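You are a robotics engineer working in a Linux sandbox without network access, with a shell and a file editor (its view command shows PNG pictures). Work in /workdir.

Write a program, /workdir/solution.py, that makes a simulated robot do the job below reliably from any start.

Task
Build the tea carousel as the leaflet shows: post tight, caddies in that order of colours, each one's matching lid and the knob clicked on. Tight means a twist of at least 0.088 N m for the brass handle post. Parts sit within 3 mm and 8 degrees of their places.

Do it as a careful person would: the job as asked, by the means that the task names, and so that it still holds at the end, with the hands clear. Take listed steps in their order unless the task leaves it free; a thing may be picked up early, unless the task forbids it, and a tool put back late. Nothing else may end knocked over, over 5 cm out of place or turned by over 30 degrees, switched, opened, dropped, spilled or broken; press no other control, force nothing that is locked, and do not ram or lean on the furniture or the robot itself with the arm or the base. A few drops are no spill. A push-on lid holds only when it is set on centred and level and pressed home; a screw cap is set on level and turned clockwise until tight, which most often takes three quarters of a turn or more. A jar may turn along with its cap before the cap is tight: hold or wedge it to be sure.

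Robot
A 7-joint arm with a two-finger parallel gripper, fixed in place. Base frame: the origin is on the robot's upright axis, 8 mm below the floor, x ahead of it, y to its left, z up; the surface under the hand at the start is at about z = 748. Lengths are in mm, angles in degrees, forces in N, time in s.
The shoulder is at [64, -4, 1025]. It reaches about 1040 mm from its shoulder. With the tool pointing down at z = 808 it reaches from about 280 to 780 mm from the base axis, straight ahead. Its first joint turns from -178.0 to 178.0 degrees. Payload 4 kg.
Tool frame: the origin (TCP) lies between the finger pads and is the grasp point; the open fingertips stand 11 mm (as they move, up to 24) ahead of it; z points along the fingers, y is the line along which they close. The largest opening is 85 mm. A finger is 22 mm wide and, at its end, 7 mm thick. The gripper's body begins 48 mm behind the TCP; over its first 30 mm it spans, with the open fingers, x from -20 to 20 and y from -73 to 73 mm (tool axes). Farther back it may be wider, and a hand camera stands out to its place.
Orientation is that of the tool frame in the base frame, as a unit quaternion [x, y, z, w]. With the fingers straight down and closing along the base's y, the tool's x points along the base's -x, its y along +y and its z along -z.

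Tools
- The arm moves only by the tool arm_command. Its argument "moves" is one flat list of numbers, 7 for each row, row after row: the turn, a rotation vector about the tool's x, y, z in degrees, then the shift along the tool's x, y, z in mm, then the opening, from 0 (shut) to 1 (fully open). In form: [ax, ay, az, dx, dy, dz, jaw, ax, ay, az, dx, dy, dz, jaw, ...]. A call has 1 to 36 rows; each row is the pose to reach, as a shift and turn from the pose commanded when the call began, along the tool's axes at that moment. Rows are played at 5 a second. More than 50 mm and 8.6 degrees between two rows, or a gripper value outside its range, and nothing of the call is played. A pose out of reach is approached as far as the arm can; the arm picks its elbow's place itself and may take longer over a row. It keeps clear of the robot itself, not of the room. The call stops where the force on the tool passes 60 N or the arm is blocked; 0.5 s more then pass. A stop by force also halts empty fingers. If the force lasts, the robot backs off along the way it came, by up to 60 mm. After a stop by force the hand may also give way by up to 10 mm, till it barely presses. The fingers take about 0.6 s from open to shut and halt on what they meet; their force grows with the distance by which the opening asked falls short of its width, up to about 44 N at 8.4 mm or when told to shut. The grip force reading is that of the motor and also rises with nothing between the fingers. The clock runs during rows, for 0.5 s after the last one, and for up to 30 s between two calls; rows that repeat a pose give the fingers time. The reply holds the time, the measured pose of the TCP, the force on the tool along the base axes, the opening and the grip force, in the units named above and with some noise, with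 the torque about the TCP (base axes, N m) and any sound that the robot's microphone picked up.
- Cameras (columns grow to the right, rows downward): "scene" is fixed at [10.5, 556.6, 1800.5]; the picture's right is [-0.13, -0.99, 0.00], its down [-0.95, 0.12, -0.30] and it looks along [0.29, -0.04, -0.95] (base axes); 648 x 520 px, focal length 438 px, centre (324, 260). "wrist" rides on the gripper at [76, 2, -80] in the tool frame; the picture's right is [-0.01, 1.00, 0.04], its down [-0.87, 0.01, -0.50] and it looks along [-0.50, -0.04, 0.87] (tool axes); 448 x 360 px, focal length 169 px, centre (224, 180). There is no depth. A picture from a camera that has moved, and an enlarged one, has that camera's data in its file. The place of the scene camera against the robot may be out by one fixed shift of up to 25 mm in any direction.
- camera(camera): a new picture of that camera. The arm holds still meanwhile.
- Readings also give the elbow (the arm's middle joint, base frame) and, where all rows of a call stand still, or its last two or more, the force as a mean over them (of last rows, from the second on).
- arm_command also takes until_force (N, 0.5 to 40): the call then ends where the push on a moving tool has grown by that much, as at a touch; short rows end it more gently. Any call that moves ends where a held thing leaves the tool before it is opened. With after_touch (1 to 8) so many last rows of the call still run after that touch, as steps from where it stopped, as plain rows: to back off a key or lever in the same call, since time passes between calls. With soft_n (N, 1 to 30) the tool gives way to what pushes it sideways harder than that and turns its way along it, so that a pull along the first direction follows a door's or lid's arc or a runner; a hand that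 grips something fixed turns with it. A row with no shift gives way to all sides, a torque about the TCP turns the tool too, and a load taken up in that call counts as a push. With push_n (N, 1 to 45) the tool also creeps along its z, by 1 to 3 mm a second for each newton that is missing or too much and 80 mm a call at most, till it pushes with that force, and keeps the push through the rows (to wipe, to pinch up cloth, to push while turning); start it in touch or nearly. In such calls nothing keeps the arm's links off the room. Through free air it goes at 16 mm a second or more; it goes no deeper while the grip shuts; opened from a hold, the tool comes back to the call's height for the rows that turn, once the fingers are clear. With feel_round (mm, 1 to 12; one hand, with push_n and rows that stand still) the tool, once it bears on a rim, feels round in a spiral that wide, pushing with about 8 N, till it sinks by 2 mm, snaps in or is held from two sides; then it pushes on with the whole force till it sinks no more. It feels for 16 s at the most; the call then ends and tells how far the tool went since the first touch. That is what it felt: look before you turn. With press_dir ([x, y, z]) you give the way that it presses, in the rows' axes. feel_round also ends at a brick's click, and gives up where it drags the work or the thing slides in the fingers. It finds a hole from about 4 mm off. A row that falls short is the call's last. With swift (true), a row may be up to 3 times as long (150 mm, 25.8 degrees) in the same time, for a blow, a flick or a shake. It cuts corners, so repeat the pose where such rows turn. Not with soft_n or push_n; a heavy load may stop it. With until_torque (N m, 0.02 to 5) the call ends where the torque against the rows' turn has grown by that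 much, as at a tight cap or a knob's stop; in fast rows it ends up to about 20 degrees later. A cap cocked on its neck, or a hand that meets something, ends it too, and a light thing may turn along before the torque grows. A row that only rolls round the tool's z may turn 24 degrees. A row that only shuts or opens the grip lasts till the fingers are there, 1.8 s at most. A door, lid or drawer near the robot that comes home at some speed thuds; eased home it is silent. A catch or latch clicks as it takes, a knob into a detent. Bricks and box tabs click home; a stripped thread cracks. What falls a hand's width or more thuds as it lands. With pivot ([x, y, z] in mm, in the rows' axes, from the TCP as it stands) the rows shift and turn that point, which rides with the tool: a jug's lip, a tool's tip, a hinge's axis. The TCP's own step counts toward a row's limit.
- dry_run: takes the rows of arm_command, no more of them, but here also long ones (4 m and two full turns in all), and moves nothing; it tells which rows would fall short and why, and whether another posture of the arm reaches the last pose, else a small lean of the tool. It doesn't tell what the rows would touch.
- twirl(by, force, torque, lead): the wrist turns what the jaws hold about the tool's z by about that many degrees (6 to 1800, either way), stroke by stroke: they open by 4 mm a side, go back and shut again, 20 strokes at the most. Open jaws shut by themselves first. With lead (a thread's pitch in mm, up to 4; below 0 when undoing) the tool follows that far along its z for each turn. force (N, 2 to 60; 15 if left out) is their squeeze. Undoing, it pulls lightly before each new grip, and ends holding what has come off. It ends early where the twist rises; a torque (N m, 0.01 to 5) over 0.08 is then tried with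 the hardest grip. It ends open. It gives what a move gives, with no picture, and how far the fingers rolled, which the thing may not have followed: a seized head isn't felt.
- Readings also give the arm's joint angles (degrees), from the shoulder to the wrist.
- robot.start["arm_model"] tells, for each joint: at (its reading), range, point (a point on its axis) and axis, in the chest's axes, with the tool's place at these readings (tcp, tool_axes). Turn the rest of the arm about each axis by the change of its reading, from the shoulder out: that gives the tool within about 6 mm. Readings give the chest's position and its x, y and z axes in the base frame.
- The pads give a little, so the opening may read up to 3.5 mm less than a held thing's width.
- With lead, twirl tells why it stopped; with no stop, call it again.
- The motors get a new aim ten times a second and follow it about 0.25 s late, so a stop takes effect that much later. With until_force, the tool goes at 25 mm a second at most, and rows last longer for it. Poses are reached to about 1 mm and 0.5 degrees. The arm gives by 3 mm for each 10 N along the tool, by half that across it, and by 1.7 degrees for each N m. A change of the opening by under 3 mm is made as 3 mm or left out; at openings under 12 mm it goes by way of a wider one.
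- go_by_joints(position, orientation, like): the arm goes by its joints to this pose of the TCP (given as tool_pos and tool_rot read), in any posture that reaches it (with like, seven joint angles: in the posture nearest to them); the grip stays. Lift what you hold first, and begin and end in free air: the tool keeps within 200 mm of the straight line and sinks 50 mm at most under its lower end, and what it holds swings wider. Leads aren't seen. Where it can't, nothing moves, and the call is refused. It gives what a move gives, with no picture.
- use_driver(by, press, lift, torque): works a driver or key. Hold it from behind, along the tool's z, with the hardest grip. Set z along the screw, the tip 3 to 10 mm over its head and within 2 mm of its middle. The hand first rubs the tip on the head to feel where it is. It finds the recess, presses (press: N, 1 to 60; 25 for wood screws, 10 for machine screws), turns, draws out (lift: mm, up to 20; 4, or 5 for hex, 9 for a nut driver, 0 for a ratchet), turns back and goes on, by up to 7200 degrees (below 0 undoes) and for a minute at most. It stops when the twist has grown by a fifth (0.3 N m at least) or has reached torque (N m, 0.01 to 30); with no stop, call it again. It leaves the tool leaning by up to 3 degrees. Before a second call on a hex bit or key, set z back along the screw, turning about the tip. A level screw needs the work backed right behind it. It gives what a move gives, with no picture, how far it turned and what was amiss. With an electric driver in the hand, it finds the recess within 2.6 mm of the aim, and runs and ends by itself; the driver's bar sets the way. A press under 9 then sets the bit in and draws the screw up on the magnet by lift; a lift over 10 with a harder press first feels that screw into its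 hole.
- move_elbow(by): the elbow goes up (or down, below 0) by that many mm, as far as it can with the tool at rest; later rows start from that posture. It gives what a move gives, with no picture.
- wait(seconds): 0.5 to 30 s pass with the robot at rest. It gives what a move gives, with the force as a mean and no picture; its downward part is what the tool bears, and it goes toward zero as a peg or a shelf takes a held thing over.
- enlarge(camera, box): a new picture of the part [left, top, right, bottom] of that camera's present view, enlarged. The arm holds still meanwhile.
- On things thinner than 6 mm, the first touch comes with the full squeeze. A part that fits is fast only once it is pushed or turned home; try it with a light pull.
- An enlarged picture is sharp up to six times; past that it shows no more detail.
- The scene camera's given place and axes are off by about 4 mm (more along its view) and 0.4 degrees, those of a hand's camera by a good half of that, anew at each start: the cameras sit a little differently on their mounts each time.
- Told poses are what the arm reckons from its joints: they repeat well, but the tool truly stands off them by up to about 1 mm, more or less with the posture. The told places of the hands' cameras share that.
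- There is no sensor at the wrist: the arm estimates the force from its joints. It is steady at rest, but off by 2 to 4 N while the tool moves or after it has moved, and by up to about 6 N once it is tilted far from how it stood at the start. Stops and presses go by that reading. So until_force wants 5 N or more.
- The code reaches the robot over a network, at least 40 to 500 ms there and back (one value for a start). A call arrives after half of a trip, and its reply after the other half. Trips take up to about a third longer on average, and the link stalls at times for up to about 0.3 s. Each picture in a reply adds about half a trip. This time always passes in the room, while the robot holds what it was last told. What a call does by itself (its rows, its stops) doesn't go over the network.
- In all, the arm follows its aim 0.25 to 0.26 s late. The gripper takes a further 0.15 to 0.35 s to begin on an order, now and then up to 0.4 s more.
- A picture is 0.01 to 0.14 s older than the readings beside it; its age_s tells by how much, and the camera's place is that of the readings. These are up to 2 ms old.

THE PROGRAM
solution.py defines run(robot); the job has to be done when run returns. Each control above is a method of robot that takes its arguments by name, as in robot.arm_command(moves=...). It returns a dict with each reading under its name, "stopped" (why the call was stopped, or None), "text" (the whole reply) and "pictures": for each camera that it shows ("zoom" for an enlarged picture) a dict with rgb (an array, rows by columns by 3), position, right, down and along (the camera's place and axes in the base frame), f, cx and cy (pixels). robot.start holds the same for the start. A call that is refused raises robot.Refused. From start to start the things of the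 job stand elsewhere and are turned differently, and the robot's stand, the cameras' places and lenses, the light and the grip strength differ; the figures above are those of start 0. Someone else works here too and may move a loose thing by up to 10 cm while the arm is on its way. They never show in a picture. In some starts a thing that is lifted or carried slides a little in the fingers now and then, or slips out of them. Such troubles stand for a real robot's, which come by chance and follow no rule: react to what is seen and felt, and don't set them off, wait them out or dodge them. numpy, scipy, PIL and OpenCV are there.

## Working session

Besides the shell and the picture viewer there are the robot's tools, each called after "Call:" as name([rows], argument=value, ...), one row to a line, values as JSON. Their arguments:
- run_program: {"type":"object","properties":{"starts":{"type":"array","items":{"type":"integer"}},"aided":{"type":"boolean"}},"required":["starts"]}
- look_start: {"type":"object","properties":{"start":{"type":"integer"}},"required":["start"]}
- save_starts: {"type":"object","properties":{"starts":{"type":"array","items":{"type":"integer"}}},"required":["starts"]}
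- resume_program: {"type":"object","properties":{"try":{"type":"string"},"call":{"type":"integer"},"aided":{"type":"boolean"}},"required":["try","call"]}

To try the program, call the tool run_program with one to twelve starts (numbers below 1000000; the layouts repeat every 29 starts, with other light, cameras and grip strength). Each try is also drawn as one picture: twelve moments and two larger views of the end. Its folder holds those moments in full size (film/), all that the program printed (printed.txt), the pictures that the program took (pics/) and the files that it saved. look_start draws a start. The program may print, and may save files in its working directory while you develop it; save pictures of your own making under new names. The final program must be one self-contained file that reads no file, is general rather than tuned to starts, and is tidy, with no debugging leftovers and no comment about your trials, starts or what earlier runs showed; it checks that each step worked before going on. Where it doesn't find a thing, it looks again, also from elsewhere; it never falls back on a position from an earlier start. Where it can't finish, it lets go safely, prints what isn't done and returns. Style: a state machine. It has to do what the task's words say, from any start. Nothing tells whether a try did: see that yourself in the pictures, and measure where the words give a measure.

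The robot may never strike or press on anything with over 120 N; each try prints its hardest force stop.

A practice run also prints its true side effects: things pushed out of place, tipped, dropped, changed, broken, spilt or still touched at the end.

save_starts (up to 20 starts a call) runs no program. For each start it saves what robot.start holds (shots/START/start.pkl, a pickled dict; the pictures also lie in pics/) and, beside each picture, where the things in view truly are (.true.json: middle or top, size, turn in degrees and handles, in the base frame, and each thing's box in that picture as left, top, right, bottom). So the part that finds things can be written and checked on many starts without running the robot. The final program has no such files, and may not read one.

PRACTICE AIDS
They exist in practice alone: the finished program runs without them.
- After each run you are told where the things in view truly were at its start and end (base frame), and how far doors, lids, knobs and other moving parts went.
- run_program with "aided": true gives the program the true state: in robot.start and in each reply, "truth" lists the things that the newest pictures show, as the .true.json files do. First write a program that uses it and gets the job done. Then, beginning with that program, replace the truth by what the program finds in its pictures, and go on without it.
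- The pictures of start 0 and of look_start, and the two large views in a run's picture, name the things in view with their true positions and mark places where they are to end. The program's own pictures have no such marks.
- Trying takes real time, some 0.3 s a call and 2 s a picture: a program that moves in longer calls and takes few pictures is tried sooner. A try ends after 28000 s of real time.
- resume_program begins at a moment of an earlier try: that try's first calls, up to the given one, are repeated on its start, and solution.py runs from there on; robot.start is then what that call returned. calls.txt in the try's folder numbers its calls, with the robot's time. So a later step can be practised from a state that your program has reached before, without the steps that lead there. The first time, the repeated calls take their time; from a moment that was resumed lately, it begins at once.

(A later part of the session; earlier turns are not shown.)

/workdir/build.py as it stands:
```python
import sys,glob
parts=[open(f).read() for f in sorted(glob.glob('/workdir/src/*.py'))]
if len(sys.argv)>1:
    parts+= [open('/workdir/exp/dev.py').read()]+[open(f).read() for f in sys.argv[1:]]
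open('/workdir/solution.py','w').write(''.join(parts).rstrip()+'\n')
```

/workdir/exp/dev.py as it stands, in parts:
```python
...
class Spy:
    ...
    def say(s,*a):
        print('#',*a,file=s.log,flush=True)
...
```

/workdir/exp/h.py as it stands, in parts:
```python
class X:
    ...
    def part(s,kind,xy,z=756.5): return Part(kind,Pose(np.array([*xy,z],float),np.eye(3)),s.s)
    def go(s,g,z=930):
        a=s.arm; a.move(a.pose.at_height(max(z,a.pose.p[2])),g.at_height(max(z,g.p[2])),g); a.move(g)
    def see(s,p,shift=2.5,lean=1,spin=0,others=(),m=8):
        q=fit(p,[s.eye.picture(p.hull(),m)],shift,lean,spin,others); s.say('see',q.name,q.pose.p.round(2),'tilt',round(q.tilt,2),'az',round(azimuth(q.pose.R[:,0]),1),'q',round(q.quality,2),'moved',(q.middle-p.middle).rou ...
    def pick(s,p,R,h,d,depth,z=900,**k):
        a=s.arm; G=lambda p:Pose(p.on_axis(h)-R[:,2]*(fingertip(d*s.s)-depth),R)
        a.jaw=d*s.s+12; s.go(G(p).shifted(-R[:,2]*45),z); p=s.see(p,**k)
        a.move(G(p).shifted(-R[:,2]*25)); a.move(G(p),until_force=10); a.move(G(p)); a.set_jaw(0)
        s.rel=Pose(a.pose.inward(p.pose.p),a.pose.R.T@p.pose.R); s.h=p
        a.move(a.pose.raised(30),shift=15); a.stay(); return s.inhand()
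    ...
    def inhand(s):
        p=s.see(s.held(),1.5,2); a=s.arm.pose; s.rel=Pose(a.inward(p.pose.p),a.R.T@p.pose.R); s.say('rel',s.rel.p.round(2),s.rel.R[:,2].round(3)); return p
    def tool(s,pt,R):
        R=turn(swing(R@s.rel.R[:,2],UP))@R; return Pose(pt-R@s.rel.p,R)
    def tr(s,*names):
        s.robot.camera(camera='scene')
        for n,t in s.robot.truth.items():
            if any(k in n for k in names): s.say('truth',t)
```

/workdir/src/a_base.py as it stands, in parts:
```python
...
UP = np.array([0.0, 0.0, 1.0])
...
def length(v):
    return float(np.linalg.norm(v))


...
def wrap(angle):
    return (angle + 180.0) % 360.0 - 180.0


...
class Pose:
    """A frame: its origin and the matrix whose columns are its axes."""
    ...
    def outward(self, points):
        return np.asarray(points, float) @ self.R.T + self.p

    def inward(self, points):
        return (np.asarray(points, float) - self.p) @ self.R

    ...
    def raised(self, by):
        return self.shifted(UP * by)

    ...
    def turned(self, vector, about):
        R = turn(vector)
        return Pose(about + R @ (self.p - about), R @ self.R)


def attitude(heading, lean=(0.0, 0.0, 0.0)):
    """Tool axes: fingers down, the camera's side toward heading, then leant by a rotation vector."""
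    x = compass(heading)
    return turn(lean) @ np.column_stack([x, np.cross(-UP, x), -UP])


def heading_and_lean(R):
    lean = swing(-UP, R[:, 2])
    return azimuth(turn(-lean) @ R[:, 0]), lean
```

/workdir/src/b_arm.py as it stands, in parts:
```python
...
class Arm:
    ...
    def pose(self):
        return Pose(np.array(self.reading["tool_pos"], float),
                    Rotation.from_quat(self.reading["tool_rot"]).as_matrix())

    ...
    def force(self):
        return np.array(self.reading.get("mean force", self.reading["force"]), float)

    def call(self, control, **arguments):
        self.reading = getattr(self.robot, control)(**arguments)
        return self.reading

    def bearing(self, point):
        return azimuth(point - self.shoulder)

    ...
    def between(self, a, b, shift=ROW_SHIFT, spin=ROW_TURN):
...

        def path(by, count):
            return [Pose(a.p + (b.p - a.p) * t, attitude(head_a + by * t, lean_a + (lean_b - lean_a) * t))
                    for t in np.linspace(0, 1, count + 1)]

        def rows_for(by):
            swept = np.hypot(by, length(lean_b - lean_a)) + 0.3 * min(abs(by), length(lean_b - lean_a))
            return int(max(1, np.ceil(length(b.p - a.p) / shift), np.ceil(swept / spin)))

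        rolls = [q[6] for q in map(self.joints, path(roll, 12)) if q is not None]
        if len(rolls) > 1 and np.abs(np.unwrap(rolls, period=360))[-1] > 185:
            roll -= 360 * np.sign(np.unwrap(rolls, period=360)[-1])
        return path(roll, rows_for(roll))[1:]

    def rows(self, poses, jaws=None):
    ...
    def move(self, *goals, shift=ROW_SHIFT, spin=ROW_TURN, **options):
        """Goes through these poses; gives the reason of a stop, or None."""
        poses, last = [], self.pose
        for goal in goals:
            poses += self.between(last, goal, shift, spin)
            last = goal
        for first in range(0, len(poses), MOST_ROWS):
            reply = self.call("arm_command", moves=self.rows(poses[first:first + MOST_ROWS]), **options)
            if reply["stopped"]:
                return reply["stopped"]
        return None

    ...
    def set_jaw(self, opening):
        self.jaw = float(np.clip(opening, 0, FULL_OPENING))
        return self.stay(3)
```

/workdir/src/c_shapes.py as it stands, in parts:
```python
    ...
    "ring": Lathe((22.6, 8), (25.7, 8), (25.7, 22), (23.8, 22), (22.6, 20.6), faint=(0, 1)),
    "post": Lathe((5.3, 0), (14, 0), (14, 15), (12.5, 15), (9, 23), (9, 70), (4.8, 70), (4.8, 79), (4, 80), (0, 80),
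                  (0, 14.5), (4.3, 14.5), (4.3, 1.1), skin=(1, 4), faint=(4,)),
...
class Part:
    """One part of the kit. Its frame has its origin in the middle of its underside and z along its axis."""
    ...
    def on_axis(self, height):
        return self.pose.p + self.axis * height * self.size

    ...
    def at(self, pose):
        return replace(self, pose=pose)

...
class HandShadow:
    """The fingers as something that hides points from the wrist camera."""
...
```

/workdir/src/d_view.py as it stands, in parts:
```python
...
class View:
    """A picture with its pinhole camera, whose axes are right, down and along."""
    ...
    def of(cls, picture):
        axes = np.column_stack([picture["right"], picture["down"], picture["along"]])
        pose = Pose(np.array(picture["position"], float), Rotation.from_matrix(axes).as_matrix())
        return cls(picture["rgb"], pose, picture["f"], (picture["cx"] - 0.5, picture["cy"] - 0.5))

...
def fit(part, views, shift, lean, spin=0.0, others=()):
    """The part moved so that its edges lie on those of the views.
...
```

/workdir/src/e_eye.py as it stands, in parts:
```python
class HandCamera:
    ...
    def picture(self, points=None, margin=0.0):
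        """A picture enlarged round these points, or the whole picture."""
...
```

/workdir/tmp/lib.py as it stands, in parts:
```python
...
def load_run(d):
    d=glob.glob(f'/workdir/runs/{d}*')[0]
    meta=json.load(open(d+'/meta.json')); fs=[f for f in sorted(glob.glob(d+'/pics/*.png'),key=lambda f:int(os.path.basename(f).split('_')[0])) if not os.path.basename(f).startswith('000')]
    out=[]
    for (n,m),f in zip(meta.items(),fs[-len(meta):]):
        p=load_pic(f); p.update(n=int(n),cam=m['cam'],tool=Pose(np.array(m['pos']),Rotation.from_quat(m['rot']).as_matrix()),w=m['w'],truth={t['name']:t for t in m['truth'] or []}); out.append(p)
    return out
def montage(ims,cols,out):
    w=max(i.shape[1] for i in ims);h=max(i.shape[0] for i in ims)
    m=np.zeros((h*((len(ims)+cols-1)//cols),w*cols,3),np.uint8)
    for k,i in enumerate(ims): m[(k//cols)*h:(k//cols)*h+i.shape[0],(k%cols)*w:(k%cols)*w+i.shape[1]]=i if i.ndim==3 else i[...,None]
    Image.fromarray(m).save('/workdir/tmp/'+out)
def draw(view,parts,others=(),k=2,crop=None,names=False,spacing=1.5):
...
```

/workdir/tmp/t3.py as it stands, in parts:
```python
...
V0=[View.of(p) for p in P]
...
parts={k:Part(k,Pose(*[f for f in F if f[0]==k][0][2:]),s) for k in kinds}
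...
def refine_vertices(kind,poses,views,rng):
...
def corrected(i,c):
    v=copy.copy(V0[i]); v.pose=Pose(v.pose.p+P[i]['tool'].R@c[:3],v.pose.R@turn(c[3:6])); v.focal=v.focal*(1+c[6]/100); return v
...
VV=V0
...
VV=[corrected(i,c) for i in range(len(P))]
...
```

Call:
run_program(starts=[0], aided=true)

```text
start 0: the program ran to its end; ended at 111 s after 78 calls; force stops 0; side effects: none; picture: runs/006_start0/film.png
truly, at the start (base frame, mm): marble carousel foot middle [368.0, 583.0, 797.0], turned -176.0 degrees; steel bearing middle [19.0, 633.0, 761.0], turned 129.0 degrees; wooden turntable middle [153.0, 723.0, 778.0], turned 165.0 degrees; red tea caddy middle [671.0, 335.0, 776.0], turned -25.0 degrees; yellow tea caddy middle [258.0, 384.0, 785.0], turned 28.0 degrees; green tea caddy middle [482.0, 267.0, 785.0], turned 81.0 degrees; blue tea caddy middle [536.0, 324.0, 785.0], turned -169.0 degrees; white tea caddy middle [445.0, 149.0, 776.0], turned -165.0 degrees; black tea caddy middle [494.0, 522.0, 785.0], turned 54.0 degrees; brass handle post middle [72.0, 581.0, 768.0], turned 57.0 degrees; wooden knob middle [146.0, 520.0, 771.0], turned 82.0 degrees; red caddy lid middle [403.0, 326.0, 764.0], turned -16.0 degrees; yellow caddy lid middle [175.0, 433.0, 764.0], turned 35.0 degrees; green caddy lid middle [284.0, 307.0, 764.0], turned 60.0 degrees; blue caddy lid middle [417.0, 465.0, 764.0], turned 115.0 degrees; white caddy lid middle [327.0, 300.0, 764.0], turned 21.0 degrees
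truly, at the end (base frame, mm): marble carousel foot middle [369.0, 585.0, 797.0], turned -176.0 degrees; wooden turntable middle [369.0, 585.0, 804.0], turned 144.0 degrees; red tea caddy middle [671.0, 335.0, 776.0], turned -25.0 degrees; yellow tea caddy middle [258.0, 384.0, 785.0], turned 28.0 degrees; green tea caddy middle [482.0, 267.0, 785.0], turned 81.0 degrees; blue tea caddy middle [536.0, 324.0, 785.0], turned -169.0 degrees; white tea caddy middle [445.0, 149.0, 776.0], turned -165.0 degrees; black tea caddy middle [494.0, 522.0, 785.0], turned 54.0 degrees; brass handle post middle [150.0, 661.0, 795.0], turned -77.0 degrees; wooden knob middle [146.0, 520.0, 771.0], turned 82.0 degrees; red caddy lid middle [403.0, 326.0, 764.0], turned -16.0 degrees; yellow caddy lid middle [175.0, 433.0, 764.0], turned 35.0 degrees; green caddy lid middle [284.0, 307.0, 764.0], turned 60.0 degrees; blue caddy lid middle [417.0, 465.0, 764.0], turned 115.0 degrees; white caddy lid middle [327.0, 300.0, 764.0], turned 21.0 degrees; black caddy lid middle [345.0, 415.0, 764.0], turned -177.0 degrees
```

```bash
cd /workdir; cat > tmp/lg <<'E'
#!/bin/bash
# usage: lg [run-prefix]  : compact log
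d=$(ls -d /workdir/runs/$1* | tail -1)
grep -v ' enlarge \| camera ' $d/log.txt | sed -e "s/ arm_c {'moves': / m/" -e "s/'//g" -e 's/, /,/g' -e 's/  */ /g'
E
chmod +x tmp/lg; tmp/lg | sed -e 's/ M \[[^]]*\]//' | cut -c1-230
```

```text
2 m14} t 4.1 p [19.1,633.1,824.6] F [0.2,-1.7,-0.4] w 61.2 0.2 q [93,56,-1,58,1,66,60] 
3 m1} t 5.1 p [19.0,632.8,824.6] F [0.2,-1.2,-0.3] w 61.2 0.0 q [93,55,-1,59,1,65,59] 
# see bearing [ 18.09 631.66 756.63] tilt 0.33 az 0.0 q 0.7 moved [-0.9 -1.4 0.1]
5 m1} t 6.5 p [19.2,632.4,804.5] F [0.3,-1.0,-0.5] w 61.2 0.0 q [93,57,-1,60,1,64,60] 
6 m1,until_force: 10} t 8.2 p [17.9,631.3,777.9] F [0.7,0.1,0.5] w 61.2 0.1 q [93,59,-1,61,1,60,59] 
7 m1} t 9.2 p [18.4,631.7,780.2] F [-0.8,-0.6,-0.4] w 61.2 0.0 q [93,58,-1,62,2,60,59] 
8 m3} t 11.4 p [18.2,631.3,780.1] F [-0.36,-0.54,-0.24] w 48.8 43.6 q [93,58,-1,62,2,60,59] 
9 m2} t 12.5 p [17.8,631.7,809.8] F [-1.5,-0.8,-0.7] w 48.8 43.6 q [93,56,-1,60,2,63,59] 
10 m2} t 13.7 p [17.7,631.8,809.5] F [-1.45,-0.97,-0.39] w 48.8 43.9 q [93,56,-1,60,2,63,59] 
# see bearing [ 17.81 631.1 785.72] tilt 0.37 az 0.0 q 0.67 moved [ 0.2 -1.1 -0.3]
# rel [-0.37 -0.78 23.78] [-0.004 0.002 -1. ]
12 m12} t 18.1 p [367.8,584.4,891.3] F [0.9,-1.9,0.4] w 48.8 43.7 q [64,57,5,43,-4,80,62] 
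13 m1} t 19.8 p [368.9,584.3,891.7] F [0.4,-1.7,-0.4] w 48.8 43.6 q [64,56,5,44,-4,80,62] 
# see bearing [368.56 583.59 867.88] tilt 0.43 az -31.0 q 0.67 moved [ 0. -0.1 -0. ]
# rel [-0.42 -0.77 23.82] [-0.007 0.001 -1. ]
# see foot [367.31 583.87 757.97] tilt 0.07 az 0.0 q 0.47 moved [-0.7 0.9 1.5]
16 m1} t 21.7 p [368.1,584.5,867.7] F [-0.1,-1.0,-1.2] w 48.8 44.0 q [64,58,5,46,-4,77,61] 
17 m1} t 22.6 p [366.9,584.4,863.5] F [-0.5,-1.5,-0.4] w 48.8 44.0 q [64,58,5,46,-4,76,62] 
# see bearing [366.52 583.5 839.74] tilt 0.16 az -31.0 q 0.69 moved [-0. 0. 0.1]
# rel [-0.38 -0.79 23.76] [-0.007 0.002 -1. ]
19 m2,until_force: 6} t 26.5 p [368.2,585.1,799.0] F [-0.8,-2.0,4.5] w 48.8 43.4 q [64,62,4,50,-4,68,62] 
# see bearing [367.85 584.38 775.28] tilt 0.6 az -31.2 q 0.59 moved [-0. 0.1 0. ]
# rel [-0.26 -0.77 23.72] [-0.017 -0. -1. ]
21 m3} t 28.6 p [368.1,585.3,797.1] F [-0.72,-0.69,2.29] w 60.4 0.0 q [64,62,4,50,-4,68,62] 
22 m2} t 29.8 p [368.4,585.1,877.5] F [-0.3,0.3,-1.8] w 60.4 0.1 q [64,57,6,45,-5,78,62] 
# truth {name: marble carousel foot,centre: [369.0,585.0,797.0],size: [132.0,132.0,81.0],yaw: -176.0,tilt: 0,foot_top_z: [757.0,838.0]}
# truth {name: steel bearing,centre: [369.0,585.0,780.0],size: [49.0,49.0,8.0],yaw: 98.0,tilt: 0,foot_top_z: [776.0,783.0]}
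# see foot [367.61 585.09 758.36] tilt 0.13 az 0.0 q 0.54 moved [0.2 1.2 0.4]
25 m9} t 33.2 p [150.2,708.0,842.3] F [-0.4,-1.0,-0.1] w 40.4 0.0 q [88,55,13,58,-14,53,7] 
26 m1} t 34.1 p [150.7,707.0,843.9] F [0.2,-0.2,-1.0] w 40.4 0.0 q [88,55,13,59,-14,53,8] 
# see turntable [152.08 723.5 756.58] tilt 0.73 az 166.1 q 0.58 moved [-0.1 1.4 0.1]
28 m1} t 35.7 p [150.4,713.9,824.4] F [-0.8,-1.4,-0.1] w 40.4 0.1 q [88,57,13,58,-14,51,8] 
29 m1,until_force: 10} t 37.4 p [151.5,719.4,799.6] F [-0.1,-0.1,-0.1] w 40.4 0.1 q [88,60,12,57,-14,49,8] 
30 m1} t 38.4 p [151.4,719.8,799.4] F [-0.5,-0.6,-1.3] w 40.4 0.1 q [88,60,12,57,-14,50,8] 
31 m3} t 40.4 p [151.2,719.7,799.3] F [-0.34,-0.29,-0.71] w 28.0 43.9 q [88,60,12,57,-14,49,8] 
32 m2} t 42.2 p [151.1,719.6,831.0] F [1.2,-0.7,-6.0] w 28.0 43.7 q [88,58,13,55,-13,53,7] 
33 m2} t 44.1 p [151.2,719.9,830.0] F [1.21,-0.77,-5.76] w 28.0 43.8 q [88,58,13,55,-13,53,7] 
# see turntable [151.35 723.37 786.8 ] tilt 0.95 az 166.1 q 0.58 moved [-0.8 -0.4 -0.5]
# rel [-7.84 -0.56 42.62] [ 0.248 -0.006 -0.969]
35 m9} t 47.5 p [367.2,581.0,891.7] F [0.0,0.0,-5.2] w 28.0 43.8 q [70,45,16,71,-16,52,10] 
36 m1} t 48.6 p [366.4,582.9,892.3] F [0.1,-0.7,-5.5] w 28.0 43.5 q [70,45,16,70,-16,52,10] 
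# see turntable [367.05 585.85 849.03] tilt 0.1 az 145.4 q 0.58 moved [ 0. -0. -0.]
# rel [-7.87 -0.52 42.65] [ 0.249 -0.006 -0.969]
38 m1} t 50.1 p [366.4,582.0,886.0] F [0.6,-0.8,-4.3] w 28.0 44.1 q [70,45,16,71,-16,51,10] 
39 m2,until_force: 8} t 53.4 p [367.6,582.5,825.8] F [-0.3,-0.6,-1.5] w 28.0 43.7 q [70,50,16,75,-18,43,12] 
# see turntable [368.56 585.71 782.58] tilt 0.62 az 145.4 q 0.56 moved [ 0. -0. 0.]
# rel [-7.75 -0.43 42.65] [ 0.243 -0.007 -0.97 ]
41 m3} t 55.5 p [367.6,582.3,824.0] F [-0.65,-1.1,0.95] w 42.4 0.1 q [70,50,15,75,-18,43,13] 
42 m2} t 56.6 p [367.3,581.8,884.1] F [0.2,-0.2,-1.1] w 42.4 0.1 q [70,46,16,71,-16,51,11] 
# truth {name: marble carousel foot,centre: [369.0,585.0,797.0],size: [132.0,132.0,81.0],yaw: -176.0,tilt: 0,foot_top_z: [757.0,838.0]}
# truth {name: wooden turntable,centre: [369.0,585.0,804.0],size: [173.0,173.0,41.0],yaw: 144.0,tilt: 0,foot_top_z: [783.0,825.0]}
# see turntable [368.79 584.64 781.93] tilt 0.63 az 145.1 q 0.61 moved [ 1.1 -0.4 -0.9]
45 m10} t 60.4 p [69.9,576.6,831.1] F [-0.1,-0.2,0.7] w 29.6 0.0 q [98,48,18,75,-16,59,-20] 
46 m1} t 61.3 p [68.6,575.6,829.8] F [0.2,-0.2,0.6] w 29.6 0.2 q [99,48,18,76,-16,59,-20] 
# see post [ 52.28 547.39 768.51] tilt 95.66 az -35.4 q 0.53 moved [-0. -0.5 -2.7]
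48 m1} t 62.8 p [70.5,575.7,806.9] F [-0.5,-0.1,1.5] w 29.6 0.1 q [98,50,18,76,-17,56,-20] 
49 m1,until_force: 10} t 64.4 p [69.4,574.7,782.5] F [-0.3,-0.9,0.4] w 29.6 0.0 q [98,52,17,77,-17,53,-20] 
50 m1} t 65.4 p [69.5,576.0,783.1] F [0.3,-0.6,-0.2] w 29.6 0.0 q [98,52,17,77,-17,53,-20] 
51 m3} t 67.1 p [69.4,575.9,783.0] F [0.17,-0.64,-0.08] w 21.6 43.9 q [98,52,17,77,-17,53,-20] 
52 m2} t 68.2 p [69.3,575.9,812.9] F [-0.4,-0.2,-2.7] w 21.6 43.5 q [99,50,19,76,-17,57,-20] 
53 m2} t 69.4 p [69.4,575.7,812.8] F [-0.42,-0.26,-2.27] w 21.6 43.9 q [99,50,19,76,-17,57,-20] 
# see post [ 51.32 548.75 800. ] tilt 96.33 az -36.8 q 0.56 moved [-0.4 1.2 1.3]
# rel [-32.45 -0.56 12.8 ] [ 0.994 -0.003 0.11 ]
55 m20} t 74.5 p [175.3,673.8,812.7] F [-0.9,0.5,-1.0] w 21.2 43.8 q [75,66,-19,40,18,76,130] 
56 m1,until_force: 6} t 76.6 p [175.4,674.3,783.0] F [-0.1,0.4,3.5] w 21.2 43.7 q [75,68,-19,42,18,72,130] 
57 m3} t 78.3 p [175.1,673.4,779.9] F [0.02,0.52,2.21] w 34.8 0.0 q [74,68,-18,42,18,72,130] 
58 m2} t 79.5 p [174.7,673.2,830.5] F [-0.5,-0.1,-0.6] w 34.8 0.0 q [75,65,-19,39,18,78,130] 
59 m27} t 87.2 p [127.2,636.9,811.5] F [0.6,-1.2,0.2] w 28.8 0.1 q [110,52,14,92,65,33,-121] 
60 m1} t 88.1 p [127.5,636.8,811.6] F [0.4,-0.9,-0.6] w 28.8 0.0 q [110,52,14,93,66,33,-122] 
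# see post [199.16 699.91 771.31] tilt 96.35 az 123.7 q 0.08 moved [-2.3 6.2 1.1]
62 m1} t 89.7 p [136.4,651.4,798.9] F [0.9,-2.1,-1.0] w 28.8 0.1 q [108,54,14,90,65,32,-121] 
63 m1,until_force: 10} t 91.4 p [150.0,661.9,781.2] F [-0.2,-3.2,-0.9] w 28.8 0.4 q [107,57,14,88,66,30,-121] 
64 m1} t 92.3 p [149.5,661.9,781.2] F [0.0,-2.6,-1.4] w 28.8 0.0 q [108,57,15,88,66,30,-121] 
65 m3} t 94.2 p [150.2,662.0,781.5] F [-0.17,-3.3,-1.08] w 18.4 43.4 q [107,57,15,88,66,30,-121] 
66 m2} t 95.4 p [150.4,661.9,811.8] F [-1.0,-2.3,-1.5] w 18.4 43.6 q [106,54,13,88,64,33,-117] 
67 m2} t 96.5 p [150.0,662.0,811.4] F [-0.85,-2.21,-1.87] w 18.4 43.2 q [106,54,13,88,64,33,-117] 
# see post [197.95 701.44 799.49] tilt 95.51 az 125.5 q 0.16 moved [-0.5 0.8 -1.2]
# rel [35.29 -1.77 52.43] [-0.769 0.021 -0.638]
# [[ 0.52 0.61 -0.6 ]
 [ 0.38 -0.79 -0.48]
 [-0.77 0.02 -0.64]]
# (0.0,140)
69 m24} t 102.5 p [132.3,661.4,831.1] F [-0.7,-1.6,0.5] w 18.0 43.5 q [100,73,-13,41,59,90,58] 
70 m1} t 103.4 p [132.0,661.4,829.8] F [-0.9,-1.8,-0.1] w 18.0 43.6 q [100,73,-13,41,60,90,58] 
# see post [150.66 660.69 769.56] tilt 1.07 az -60.0 q 0.11 moved [0.3 0.1 0.3]
# rel [34.77 -1.05 52.6 ] [-0.768 0.004 -0.641]
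72 m1} t 104.8 p [132.5,661.7,825.0] F [-0.3,-2.2,2.0] w 18.0 43.6 q [100,74,-13,40,59,90,59] 
73 m7,until_force: 6} t 106.4 p [131.5,661.7,825.1] F [-0.5,-2.6,0.9] w 18.0 43.7 q [100,74,-13,40,59,90,59] ["stopped in row 4: the force on the tool changed by as much as was asked; the commanded pose now lies on the rows line,a
# see post [150.29 660.17 764.89] tilt 0.57 az -59.6 q 0.15 moved [ 0.4 -0.1 0.2]
# rel [34.05 -1.11 53.11] [-0.76 0.005 -0.65 ]
75 m3} t 108.6 p [132.6,661.6,824.9] F [-0.52,-1.84,0.3] w 44.8 0.0 q [100,74,-13,40,59,91,60] 
76 m2} t 109.7 p [94.4,662.1,857.2] F [-0.2,-1.3,0.6] w 44.8 0.0 q [104,74,-13,34,58,96,62] 
# see post [152.03 659.59 766.55] tilt 0.21 az -59.6 q 0.19 moved [ 2. -0.5 1.7]
# truth {name: brass handle post,centre: [150.0,661.0,795.0],size: [26.0,26.0,75.0],yaw: -77.0,tilt: 0,foot_top_z: [757.0,832.0]}
```

```bash
cd /workdir; tmp/lg | grep -o '"stopped.*'; cat > tmp/t4.py <<'E'
exec(open('/workdir/tmp/lib.py').read())
P=[p for p in load_run('006') if p['cam']=='wrist']
print([p['n'] for p in P])
montage([p['rgb'] for p in P if p['n'] in (15,20,34,44,47,54,61,68,71,74,77,18)],4,'a.png')
E
python3 tmp/t4.py
```

```text
"stopped in row 4: the force on the tool changed by as much as was asked; the commanded pose now lies on the rows line,as far along as the tool got"]
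[1, 4, 11, 14, 15, 18, 20, 24, 27, 34, 37, 40, 44, 47, 54, 61, 68, 71, 74, 77]
```

View /workdir/tmp/a.png

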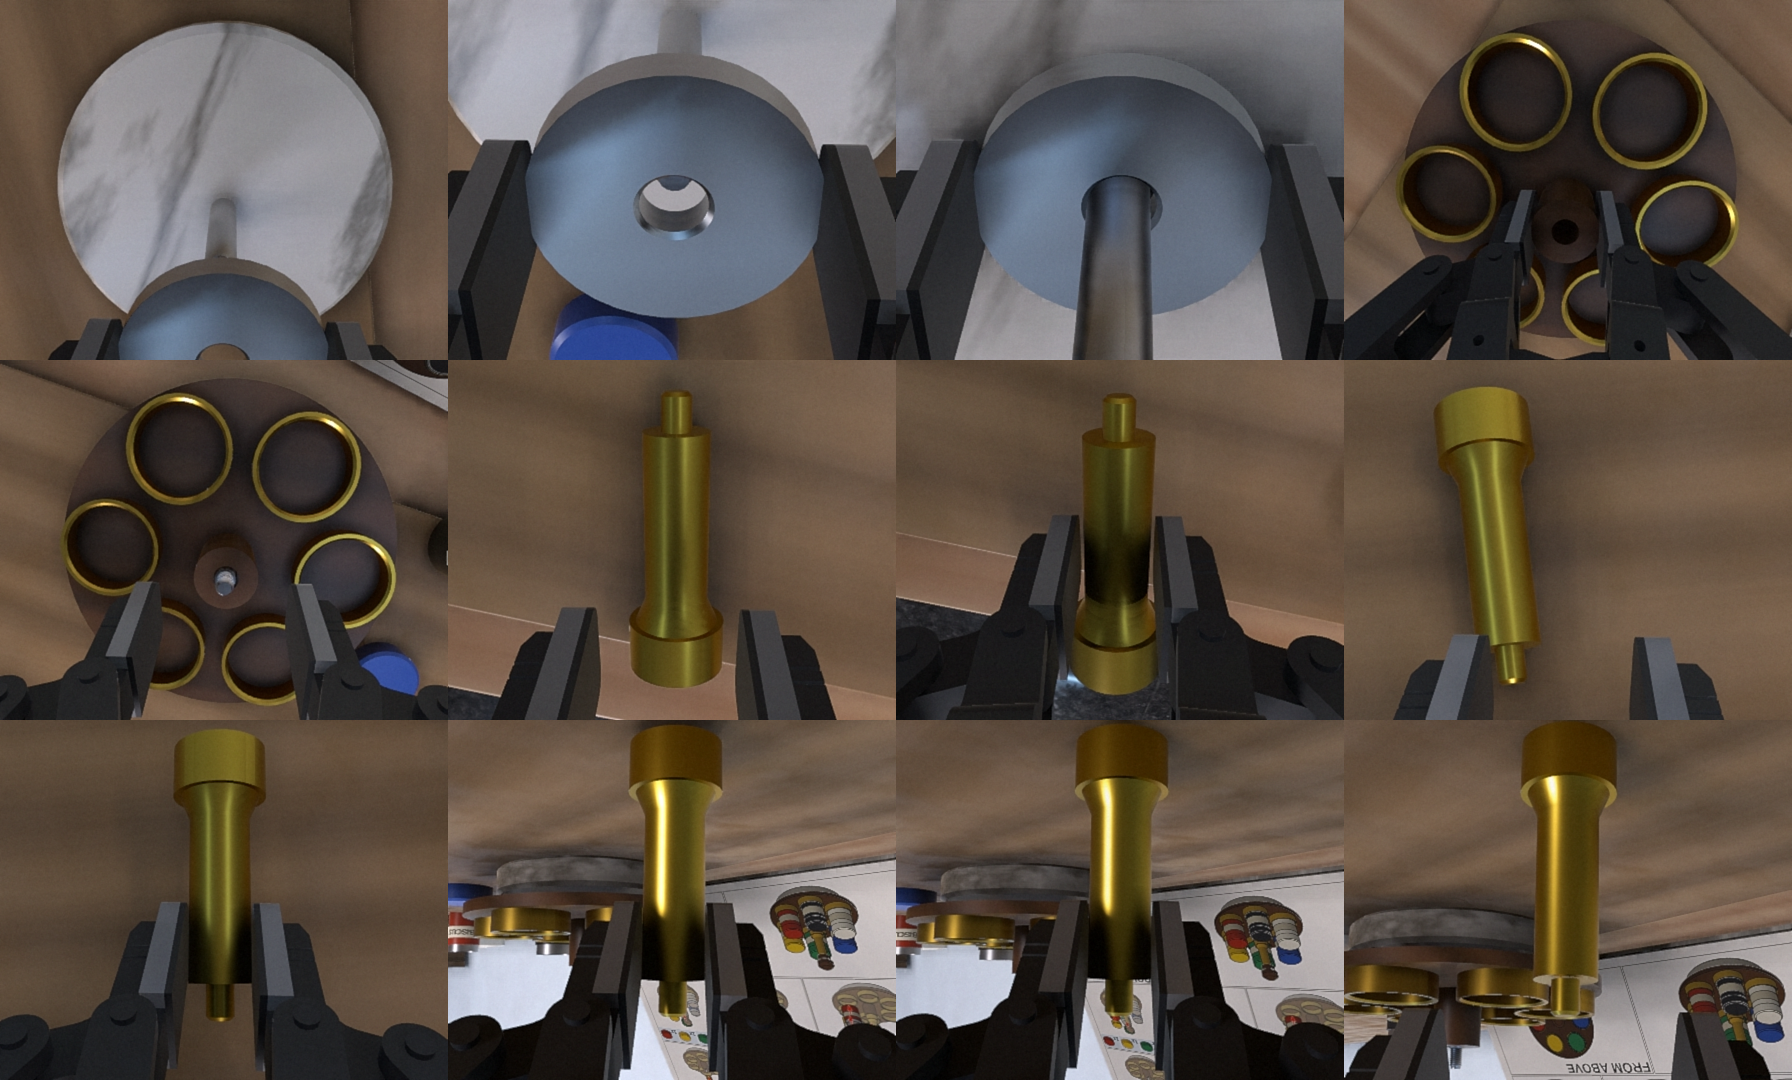

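```bash
cd /workdir; python3 - <<'E'
s=open('src/c_shapes.py').read()
s=s.replace('(12.5, 15), (9, 23), (9, 70), (4.8, 70), (4.8, 79), (4, 80)','(12, 15), (10, 20), (10, 70), (5, 70), (5, 79), (4, 80)')
open('src/c_shapes.py','w').write(s)
s=open('src/b_arm.py').read()
s=s.replace('''        def path(by, count):
            return [Pose(a.p + (b.p - a.p) * t, attitude(head_a + by * t, lean_a + (lean_b - lean_a) * t))
                    for t in np.linspace(0, 1, count + 1)]

        def rows_for(by):
            swept = np.hypot(by, length(lean_b - lean_a)) + 0.3 * min(abs(by), length(lean_b - lean_a))
            return int(max(1, np.ceil(length(b.p - a.p) / shift), np.ceil(swept / spin)))

        rolls = [q[6] for q in map(self.joints, path(roll, 12)) if q is not None]
        if len(rolls) > 1 and np.abs(np.unwrap(rolls, period=360))[-1] > 185:
            roll -= 360 * np.sign(np.unwrap(rolls, period=360)[-1])
        return path(roll, rows_for(roll))[1:]
''','''        def path(shares):
            return [Pose(a.p + (b.p - a.p) * t, attitude(head_a + roll * t, lean_a + (lean_b - lean_a) * t))
                    for t in shares]

        wrist = np.unwrap([q[6] for q in map(self.joints, path(np.linspace(0, 1, 13))) if q is not None], period=360)
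        if len(wrist) and abs(wrist[-1]) > 180:
            roll -= 360 * np.sign(wrist[-1])
        tipped = length(lean_b - lean_a)
        rows = max(length(b.p - a.p) / shift, (np.hypot(roll, tipped) + 0.4 * min(abs(roll), tipped)) / spin)
        steps = [0.3] if rows <= 0.3 else [0.3, 0.3] if rows <= 0.6 else [0.4, *[1.0] * int(np.ceil(rows - 0.8)), 0.4]
        return path(np.cumsum(steps) / np.sum(steps))
''').replace('''            last = goal
''','''            last = goal
        poses.append(last)
''')
open('src/b_arm.py','w').write(s)
E
cat > tmp/t5.py <<'E'
t=open('/workdir/tmp/t3.py').read(); exec(t[:t.index('VV=V0')])
c=np.array([0.7,-3.67,-3.87,0.13,0.98,-0.81,0]); VV=[corrected(i,c) for i in range(len(P))]
q=parts['post']; q=q.at(q.pose.raised(756.7-q.lowest)); views=[VV[i] for i in (9,10,11)]; poses=[q]*3
P=[p for p in load_run('006') if p['n'] in (47,54,68,74,77)]; V0=[View.of(p) for p in P]; views+=[corrected(i,c) for i in range(5)]
for v,p in zip(views[3:],P): v.blinds=(HandShadow(p['tool'],p['w'],1.5),)
u=Part('post',Pose(np.array([150,660.,757]),np.eye(3)),s)
poses+=[q,q.at(q.pose.raised(30)),u.at(Pose(P[2]['tool'].outward(P[3]['tool'].inward(u.pose.p)),P[2]['tool'].R@P[3]['tool'].R.T)),u,u]
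for it,rng in enumerate((.7,.4,.2)):
    poses=[fit(q,[v],2,2) for q,v in zip(poses,views)]; print([round(q.quality,2) for q in poses]); VERB=it==2
    refine_vertices('post',poses,views,rng)
print([(q.pose.p.round(1),round(q.tilt,1)) for q in poses])
montage([draw(v,[q]) for q,v in zip(poses,views)][3::4],2,'a.png')
E
python3 tmp/t5.py
cat > exp/e4.py <<'E'
def run(robot):
    x=X(robot); a=x.arm; s=x.s
    foot=x.part('foot',(368,585),757.5); b=a.bearing(foot.pose.p)
    p=x.part('post',(150,660.5)); x.pick(p,attitude(a.bearing(p.pose.p)-60),52,20,17,z=920)
    R=attitude(b-60); x.go(x.tool(foot.on_axis(86)+UP*12,R),900); h=x.inhand()
    tt=x.part('turntable',(368.5,585),782.5); tt=x.see(tt.at(tt.pose.turned(UP*145,tt.pose.p)),others=[h],spin=3)
    x.eye.picture(foot.on_axis(86),30)
    top=tt.pose.p+UP*60*s
    a.move(x.tool(top+UP*3,R)); a.move(x.tool(top-UP*14,R),until_force=6,shift=2); x.inhand(); x.eye.picture(foot.on_axis(86),30)
    for k in range(3):
        r=a.call('twirl',by=1500,force=30,torque=0.11,lead=1.25); x.tr('post','foot','turnt'); x.eye.picture(foot.on_axis(86),30)
        if r['stopped']: break
E
python3 build.py exp/h.py exp/e4.py
```

```text
[0.41, 0.53, 0.39, 0.39, 0.38, 0.51, 0.51, 0.38]
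[0.43, 0.53, 0.42, 0.42, 0.38, 0.52, 0.52, 0.38]
[0.43, 0.53, 0.43, 0.42, 0.38, 0.54, 0.52, 0.38]
   post 0 [ 5.3  -0.05] -> [ 5.3 -0.1] 0.65 144
   post 1 [14.   -0.05] -> [14.  -0.1] 0.71 360
   post 2 [13.9 15. ] -> [13.9 15. ] 0.64 358
   post 3 [12.05 15.  ] -> [12.1  15.05] 0.61 252
   post 4 [10. 20.] -> [ 9.8 19.8] 0.07 276
   post 5 [ 9.95 70.1 ] -> [ 9.95 70.1 ] 0.27 373
   post 6 [ 5.95 70.1 ] -> [ 6.15 70.15] 0.45 256
   post 7 [ 5. 79.] -> [ 5.15 79.  ] 0.16 333
   post 8 [ 4.35 79.85] -> [ 4.45 79.85] 0.22 441
   post 11 [ 4.25 14.55] -> [ 4.3  14.65] 0.65 23
   post 12 [4.3 1.1] -> [4.3 1.1] 0.6 109
[(array([ 52.1, 548.6, 769.8]), 95.0), (array([ 52.1, 549.3, 770.7]), 95.5), (array([ 50.7, 548.3, 769.4]), 94.7), (array([ 52.8, 547.7, 769.6]), 94.5), (array([ 50.9, 549.1, 800.9]), 96.7), (array([203. , 705.4, 799.6]), 94.7), (array([150.2, 660.3, 756.4]), 0.3), (array([151.3, 660.2, 755.5]), 1.4)]
```

Call:
resume_program(try="006_start0", call=78, aided=true)

```text
start 0: the program ran to its end; ended at 261 s after 26 calls; force stops 0; side effects: none; picture: runs/007_start0/film.png
truly, at the start (base frame, mm): marble carousel foot middle [368.0, 583.0, 797.0], turned -176.0 degrees; steel bearing middle [19.0, 633.0, 761.0], turned 129.0 degrees; wooden turntable middle [153.0, 723.0, 778.0], turned 165.0 degrees; red tea caddy middle [671.0, 335.0, 776.0], turned -25.0 degrees; yellow tea caddy middle [258.0, 384.0, 785.0], turned 28.0 degrees; green tea caddy middle [482.0, 267.0, 785.0], turned 81.0 degrees; blue tea caddy middle [536.0, 324.0, 785.0], turned -169.0 degrees; white tea caddy middle [445.0, 149.0, 776.0], turned -165.0 degrees; black tea caddy middle [494.0, 522.0, 785.0], turned 54.0 degrees; brass handle post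 middle [72.0, 581.0, 768.0], turned 57.0 degrees; wooden knob middle [146.0, 520.0, 771.0], turned 82.0 degrees; red caddy lid middle [403.0, 326.0, 764.0], turned -16.0 degrees; yellow caddy lid middle [175.0, 433.0, 764.0], turned 35.0 degrees; green caddy lid middle [284.0, 307.0, 764.0], turned 60.0 degrees; blue caddy lid middle [417.0, 465.0, 764.0], turned 115.0 degrees; white caddy lid middle [327.0, 300.0, 764.0], turned 21.0 degrees
truly, at the end (base frame, mm): wooden turntable middle [370.0, 585.0, 804.0], turned 62.0 degrees; red tea caddy middle [671.0, 335.0, 776.0], turned -25.0 degrees; yellow tea caddy middle [258.0, 384.0, 785.0], turned 28.0 degrees; green tea caddy middle [482.0, 267.0, 785.0], turned 81.0 degrees; blue tea caddy middle [536.0, 324.0, 785.0], turned -169.0 degrees; white tea caddy middle [445.0, 149.0, 776.0], turned -165.0 degrees; black tea caddy middle [494.0, 522.0, 785.0], turned 54.0 degrees; brass handle post middle [370.0, 584.0, 863.0], turned -3.0 degrees; wooden knob middle [146.0, 520.0, 771.0], turned 82.0 degrees; red caddy lid middle [403.0, 326.0, 764.0], turned -16.0 degrees; yellow caddy lid middle [175.0, 433.0, 764.0], turned 35.0 degrees; green caddy lid middle [284.0, 307.0, 764.0], turned 60.0 degrees; blue caddy lid middle [417.0, 465.0, 764.0], turned 115.0 degrees; white caddy lid middle [327.0, 300.0, 764.0], turned 21.0 degrees; black caddy lid middle [345.0, 415.0, 764.0], turned -177.0 degrees; tea carousel board middle [288.0, 521.0, 752.0], turned -46.0 degrees
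```

```bash
cd /workdir; tmp/lg | cut -c1-520;  cat > tmp/pv.py <<'E'
exec(open('/workdir/tmp/lib.py').read())
# usage: pv.py run cols [call numbers | -N for last N]
P=load_run(sys.argv[1]); ns=[int(a) for a in sys.argv[3:]]
P=[p for p in P if p['cam']=='wrist'][ns[0]:] if ns[0]<0 else [p for p in P if p['n'] in ns]
ims=[]
for p in P:
    im=p['rgb'].copy(); cv2.putText(im,str(p['n']),(4,16),0,.6,(0,255,0),2); ims.append(im)
montage(ims,int(sys.argv[2]),'a.png')
E
python3 tmp/pv.py 007 3 -6
```

```text
2 m32} t 118.0 p [150.4,660.4,856.8] F [-0.7,-0.6,1.1] M [0.08,-0.18,0.21] w 30.8 0.1 q [77,60,-14,45,13,76,-66] 
3 m2} t 119.2 p [150.3,660.5,857.9] F [-0.9,-0.4,0.6] M [0.11,-0.15,0.19] w 30.8 0.1 q [77,60,-14,45,13,77,-66] 
# see post [150.33 660.73 755.09] tilt 0.39 az -0.0 q 0.36 moved [ 0.4 -0. -1.4]
5 m3} t 121.2 p [149.8,660.5,836.2] F [-1.9,-1.1,1.8] M [0.21,-0.33,0.12] w 30.8 0.0 q [78,61,-14,45,13,75,-66] 
6 m3,until_force: 10} t 123.1 p [150.2,660.7,810.9] F [-0.6,-0.8,0.8] M [0.02,-0.03,0.24] w 30.8 0.1 q [78,63,-14,47,13,72,-66] 
7 m2} t 124.3 p [150.8,660.4,812.3] F [-0.3,-0.8,-0.5] M [0.17,0.09,0.16] w 30.8 0.1 q [77,62,-14,48,13,71,-66] 
8 m3} t 126.0 p [150.5,660.3,811.9] F [-0.09,-0.54,-0.44] M [0.13,0.14,0.16] w 20.4 43.8 q [77,62,-14,48,13,71,-66] 
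9 m5} t 127.8 p [150.8,660.7,842.6] F [-0.2,-0.2,-1.7] M [0.12,0.01,-0.01] w 20.4 43.8 q [77,60,-14,46,12,74,-65] 
10 m2} t 128.9 p [151.0,660.4,841.8] F [-0.29,-0.42,-1.82] M [0.14,0.0,-0.02] w 20.4 44.1 q [77,61,-14,46,12,74,-65] 
# see post [150.4 660.65 785.22] tilt 0.13 az -0.0 q 0.49 moved [-0.6 0.1 0.2]
# rel [-2.200e-01 5.000e-02 5.658e+01] [-0.004 -0.011 -1. ]
12 m12} t 132.5 p [367.9,584.0,908.3] F [-0.2,-0.04,0.17] M [0.0,-0.02,-0.17] w 20.4 44.2 q [58,56,-12,42,10,82,-64] 
13 m2} t 133.7 p [368.5,584.1,907.1] F [-0.1,0.3,-0.1] M [-0.01,-0.08,-0.19] w 20.4 43.5 q [58,57,-12,42,9,82,-64] 
# see post [368.42 584.57 851.37] tilt 1.08 az -20.0 q 0.44 moved [-0.1 0.2 0.8]
# rel [ 0.6 0.1 55.73] [-0.028 -0.019 -0.999]
# see turntable [369.88 584.49 782.64] tilt 0.49 az 145.3 q 0.62 moved [ 1.3 -0.4 0.1]
17 m2} t 136.2 p [370.8,583.8,898.4] F [-0.1,0.5,-0.6] M [-0.03,-0.09,0.07] w 20.4 44.0 q [57,57,-12,43,9,80,-63] 
18 m11,until_force: 6} t 139.1 p [370.3,583.9,884.9] F [-0.1,-0.8,1.2] M [0.19,0.05,0.21] w 20.4 43.5 q [57,57,-12,44,9,79,-63] ["stopped in row 10: the force on the tool changed by as much as was asked; the commanded pose now lies on the rows line,as far along as the tool got"]
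# see post [369.37 584.55 828.34] tilt 0.34 az -20.0 q 0.39 moved [ 0.2 -0.1 -0.8]
# rel [ 0.65 0.48 56.56] [-0.025 -0.026 -0.999]
21 twirl {by: 1500,force: 30,torque: 0.11,lead: 1.25} t 202.4 p [369.2,583.4,884.6] F [-0.36,0.5,0.22] M [-0.07,0.05,0.0] w 31.2 0.2 q [67,56,17,47,-16,78,-152] [fingers rolled: 820.0,strokes: 6]
# truth {name: marble carousel foot,centre: [370.0,584.0,797.0],size: [132.0,132.0,81.0],yaw: -176.0,tilt: 0,foot_top_z: [757.0,838.0]}
# truth {name: wooden turntable,centre: [370.0,584.0,804.0],size: [173.0,173.0,41.0],yaw: 144.0,tilt: 0,foot_top_z: [783.0,825.0]}
# truth {name: brass handle post,centre: [370.0,584.0,865.0],size: [26.0,26.0,75.0],yaw: 165.0,tilt: 0,foot_top_z: [827.0,903.0]}
24 twirl {by: 1500,force: 30,torque: 0.11,lead: 1.25} t 259.9 p [369.3,583.5,884.1] F [-0.38,-1.01,0.45] M [0.11,-0.06,0.08] w 30.8 0.0 q [63,55,5,48,-6,75,-85] [fingers rolled: 521.0,strokes: 5,stopped: the twist at the wrist rose to the torque asked for]
# truth {name: marble carousel foot,centre: [370.0,584.0,797.0],size: [132.0,132.0,81.0],yaw: 101.0,tilt: 0,foot_top_z: [757.0,838.0]}
# truth {name: wooden turntable,centre: [370.0,585.0,804.0],size: [173.0,173.0,41.0],yaw: 62.0,tilt: 0,foot_top_z: [783.0,825.0]}
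# truth {name: brass handle post,centre: [370.0,584.0,863.0],size: [26.0,26.0,75.0],yaw: -3.0,tilt: 0,foot_top_z: [826.0,901.0]}
```

View /workdir/tmp/a.png

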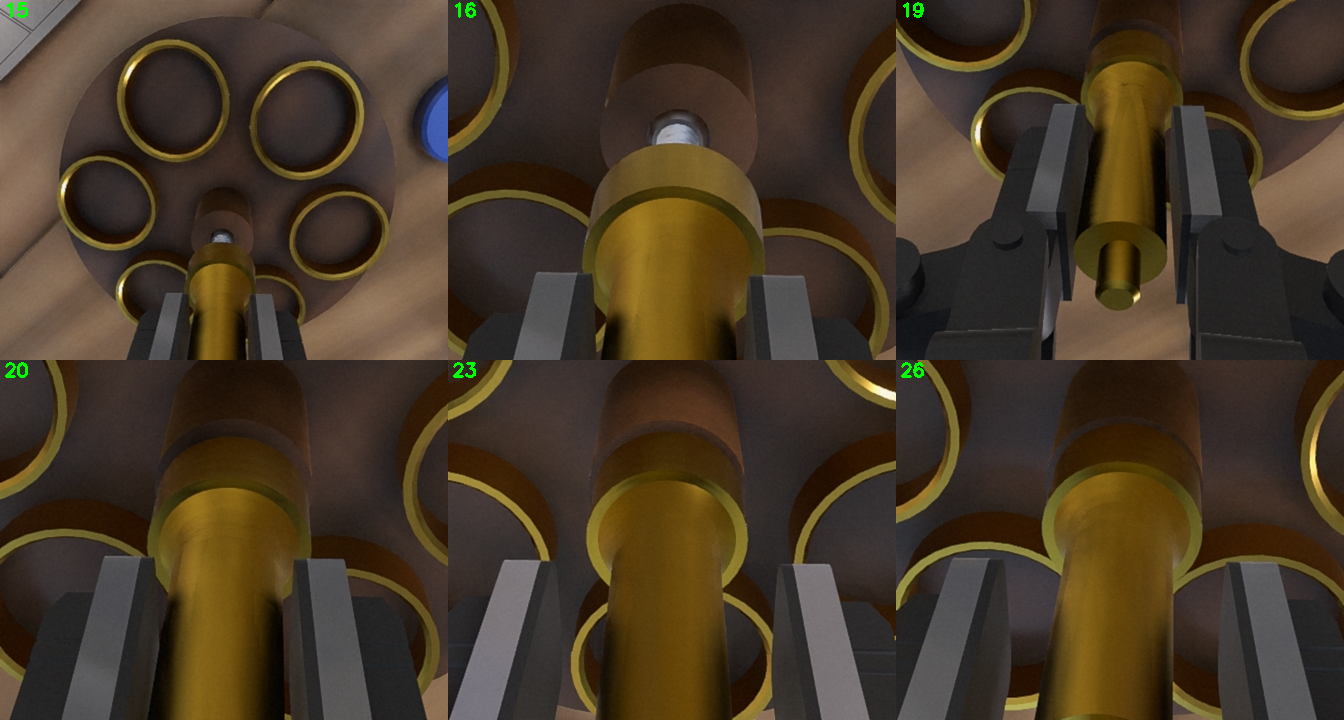

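```bash
cd /workdir; tail -9 runs/007_start0/calls.txt; sed -i 's/(10, 20), (10, 70), (5, 70), (5, 79), (4, 80)/(10, 20), (10, 70), (4.4, 70), (4.4, 79), (3.6, 80)/' src/c_shapes.py; sed -i 's/(.7,.4,.2)/(.4,.2,.2)/' tmp/t5.py; python3 tmp/t5.py | grep 'post [5678]\|^\[0'
cat > exp/e5.py <<'E'
def run(robot):
    x=X(robot); a=x.arm; s=x.s; T=x.robot.truth
    x.tr('post')
    def roll(by,step,**k):
        n=int(np.ceil(abs(by)/step)); return a.call('arm_command',moves=[v for i in list(range(1,n+1)) for v in (0,0,by*i/n,0,0,0,a.jaw/85)],**k)
    def rep(tag): x.say(tag,'Mz',a.reading['moment'][2],'Fz',a.force[2],'head',round(heading_and_lean(a.pose.R)[0],1),[(n[:6],T[n]['yaw']) for n in T if any(k in n for k in('post','foot','turnt'))])
    roll(-30,15); rep('back')
    for i in range(3): roll(10,5); rep('free')
    for k in range(2):
        roll(-280,23); rep('back'); a.set_jaw(0); rep('shut')
        for i in range(9 if k==0 else 20):
            roll(30 if k==0 else 10,10 if k==0 else 5); rep('turn')
            if abs(wrap(T['marble carousel foot']['yaw']+176))>25: break
        a.set_jaw(30)
        if abs(wrap(T['marble carousel foot']['yaw']+176))>25: break
    for i in range(3): roll(10,5); rep('free')
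    x.tr('post','foot')
E
python3 build.py exp/h.py exp/e5.py
```

```text
96 139.1 s arm_command
97 139.3 s enlarge
98 139.7 s enlarge
99 202.4 s twirl
100 202.7 s camera
101 203.1 s enlarge
102 259.9 s twirl
103 260.1 s camera
104 260.5 s enlarge
[0.39, 0.53, 0.39, 0.36, 0.41, 0.52, 0.51, 0.4]
[0.41, 0.53, 0.41, 0.37, 0.44, 0.53, 0.52, 0.39]
[0.42, 0.54, 0.42, 0.38, 0.46, 0.54, 0.53, 0.41]
   post 5 [ 9.85 70.  ] -> [ 9.8 70. ] 0.38 394
   post 6 [ 4.65 70.1 ] -> [ 4.7  70.15] 0.34 261
   post 7 [ 4.2  79.05] -> [ 4.15 79.1 ] 0.24 335
   post 8 [ 3.4 80.1] -> [ 3.2  80.15] 0.24 440
```

Call:
resume_program(try="007_start0", call=99, aided=true)

```text
start 0: the program ran to its end; ended at 266 s after 45 calls; force stops 0; side effects: none; picture: runs/008_start0/film.png
truly, at the start (base frame, mm): marble carousel foot middle [368.0, 583.0, 797.0], turned -176.0 degrees; steel bearing middle [19.0, 633.0, 761.0], turned 129.0 degrees; wooden turntable middle [153.0, 723.0, 778.0], turned 165.0 degrees; red tea caddy middle [671.0, 335.0, 776.0], turned -25.0 degrees; yellow tea caddy middle [258.0, 384.0, 785.0], turned 28.0 degrees; green tea caddy middle [482.0, 267.0, 785.0], turned 81.0 degrees; blue tea caddy middle [536.0, 324.0, 785.0], turned -169.0 degrees; white tea caddy middle [445.0, 149.0, 776.0], turned -165.0 degrees; black tea caddy middle [494.0, 522.0, 785.0], turned 54.0 degrees; brass handle post middle [72.0, 581.0, 768.0], turned 57.0 degrees; wooden knob middle [146.0, 520.0, 771.0], turned 82.0 degrees; red caddy lid middle [403.0, 326.0, 764.0], turned -16.0 degrees; yellow caddy lid middle [175.0, 433.0, 764.0], turned 35.0 degrees; green caddy lid middle [284.0, 307.0, 764.0], turned 60.0 degrees; blue caddy lid middle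 [417.0, 465.0, 764.0], turned 115.0 degrees; white caddy lid middle [327.0, 300.0, 764.0], turned 21.0 degrees
truly, at the end (base frame, mm): wooden turntable middle [369.0, 584.0, 804.0], turned 120.0 degrees; red tea caddy middle [671.0, 335.0, 776.0], turned -25.0 degrees; yellow tea caddy middle [258.0, 384.0, 785.0], turned 28.0 degrees; black tea caddy middle [494.0, 522.0, 785.0], turned 54.0 degrees; brass handle post middle [369.0, 584.0, 863.0], turned 55.0 degrees; wooden knob middle [146.0, 520.0, 771.0], turned 82.0 degrees; red caddy lid middle [404.0, 326.0, 764.0], turned -16.0 degrees; yellow caddy lid middle [175.0, 433.0, 764.0], turned 35.0 degrees; green caddy lid middle [284.0, 307.0, 764.0], turned 60.0 degrees; blue caddy lid middle [417.0, 465.0, 764.0], turned 115.0 degrees; white caddy lid middle [327.0, 300.0, 764.0], turned 21.0 degrees; black caddy lid middle [345.0, 415.0, 764.0], turned -177.0 degrees; tea carousel board middle [288.0, 521.0, 752.0], turned -46.0 degrees; tea carousel leaflet middle [492.0, 782.0, 881.0], turned -53.0 degrees
```

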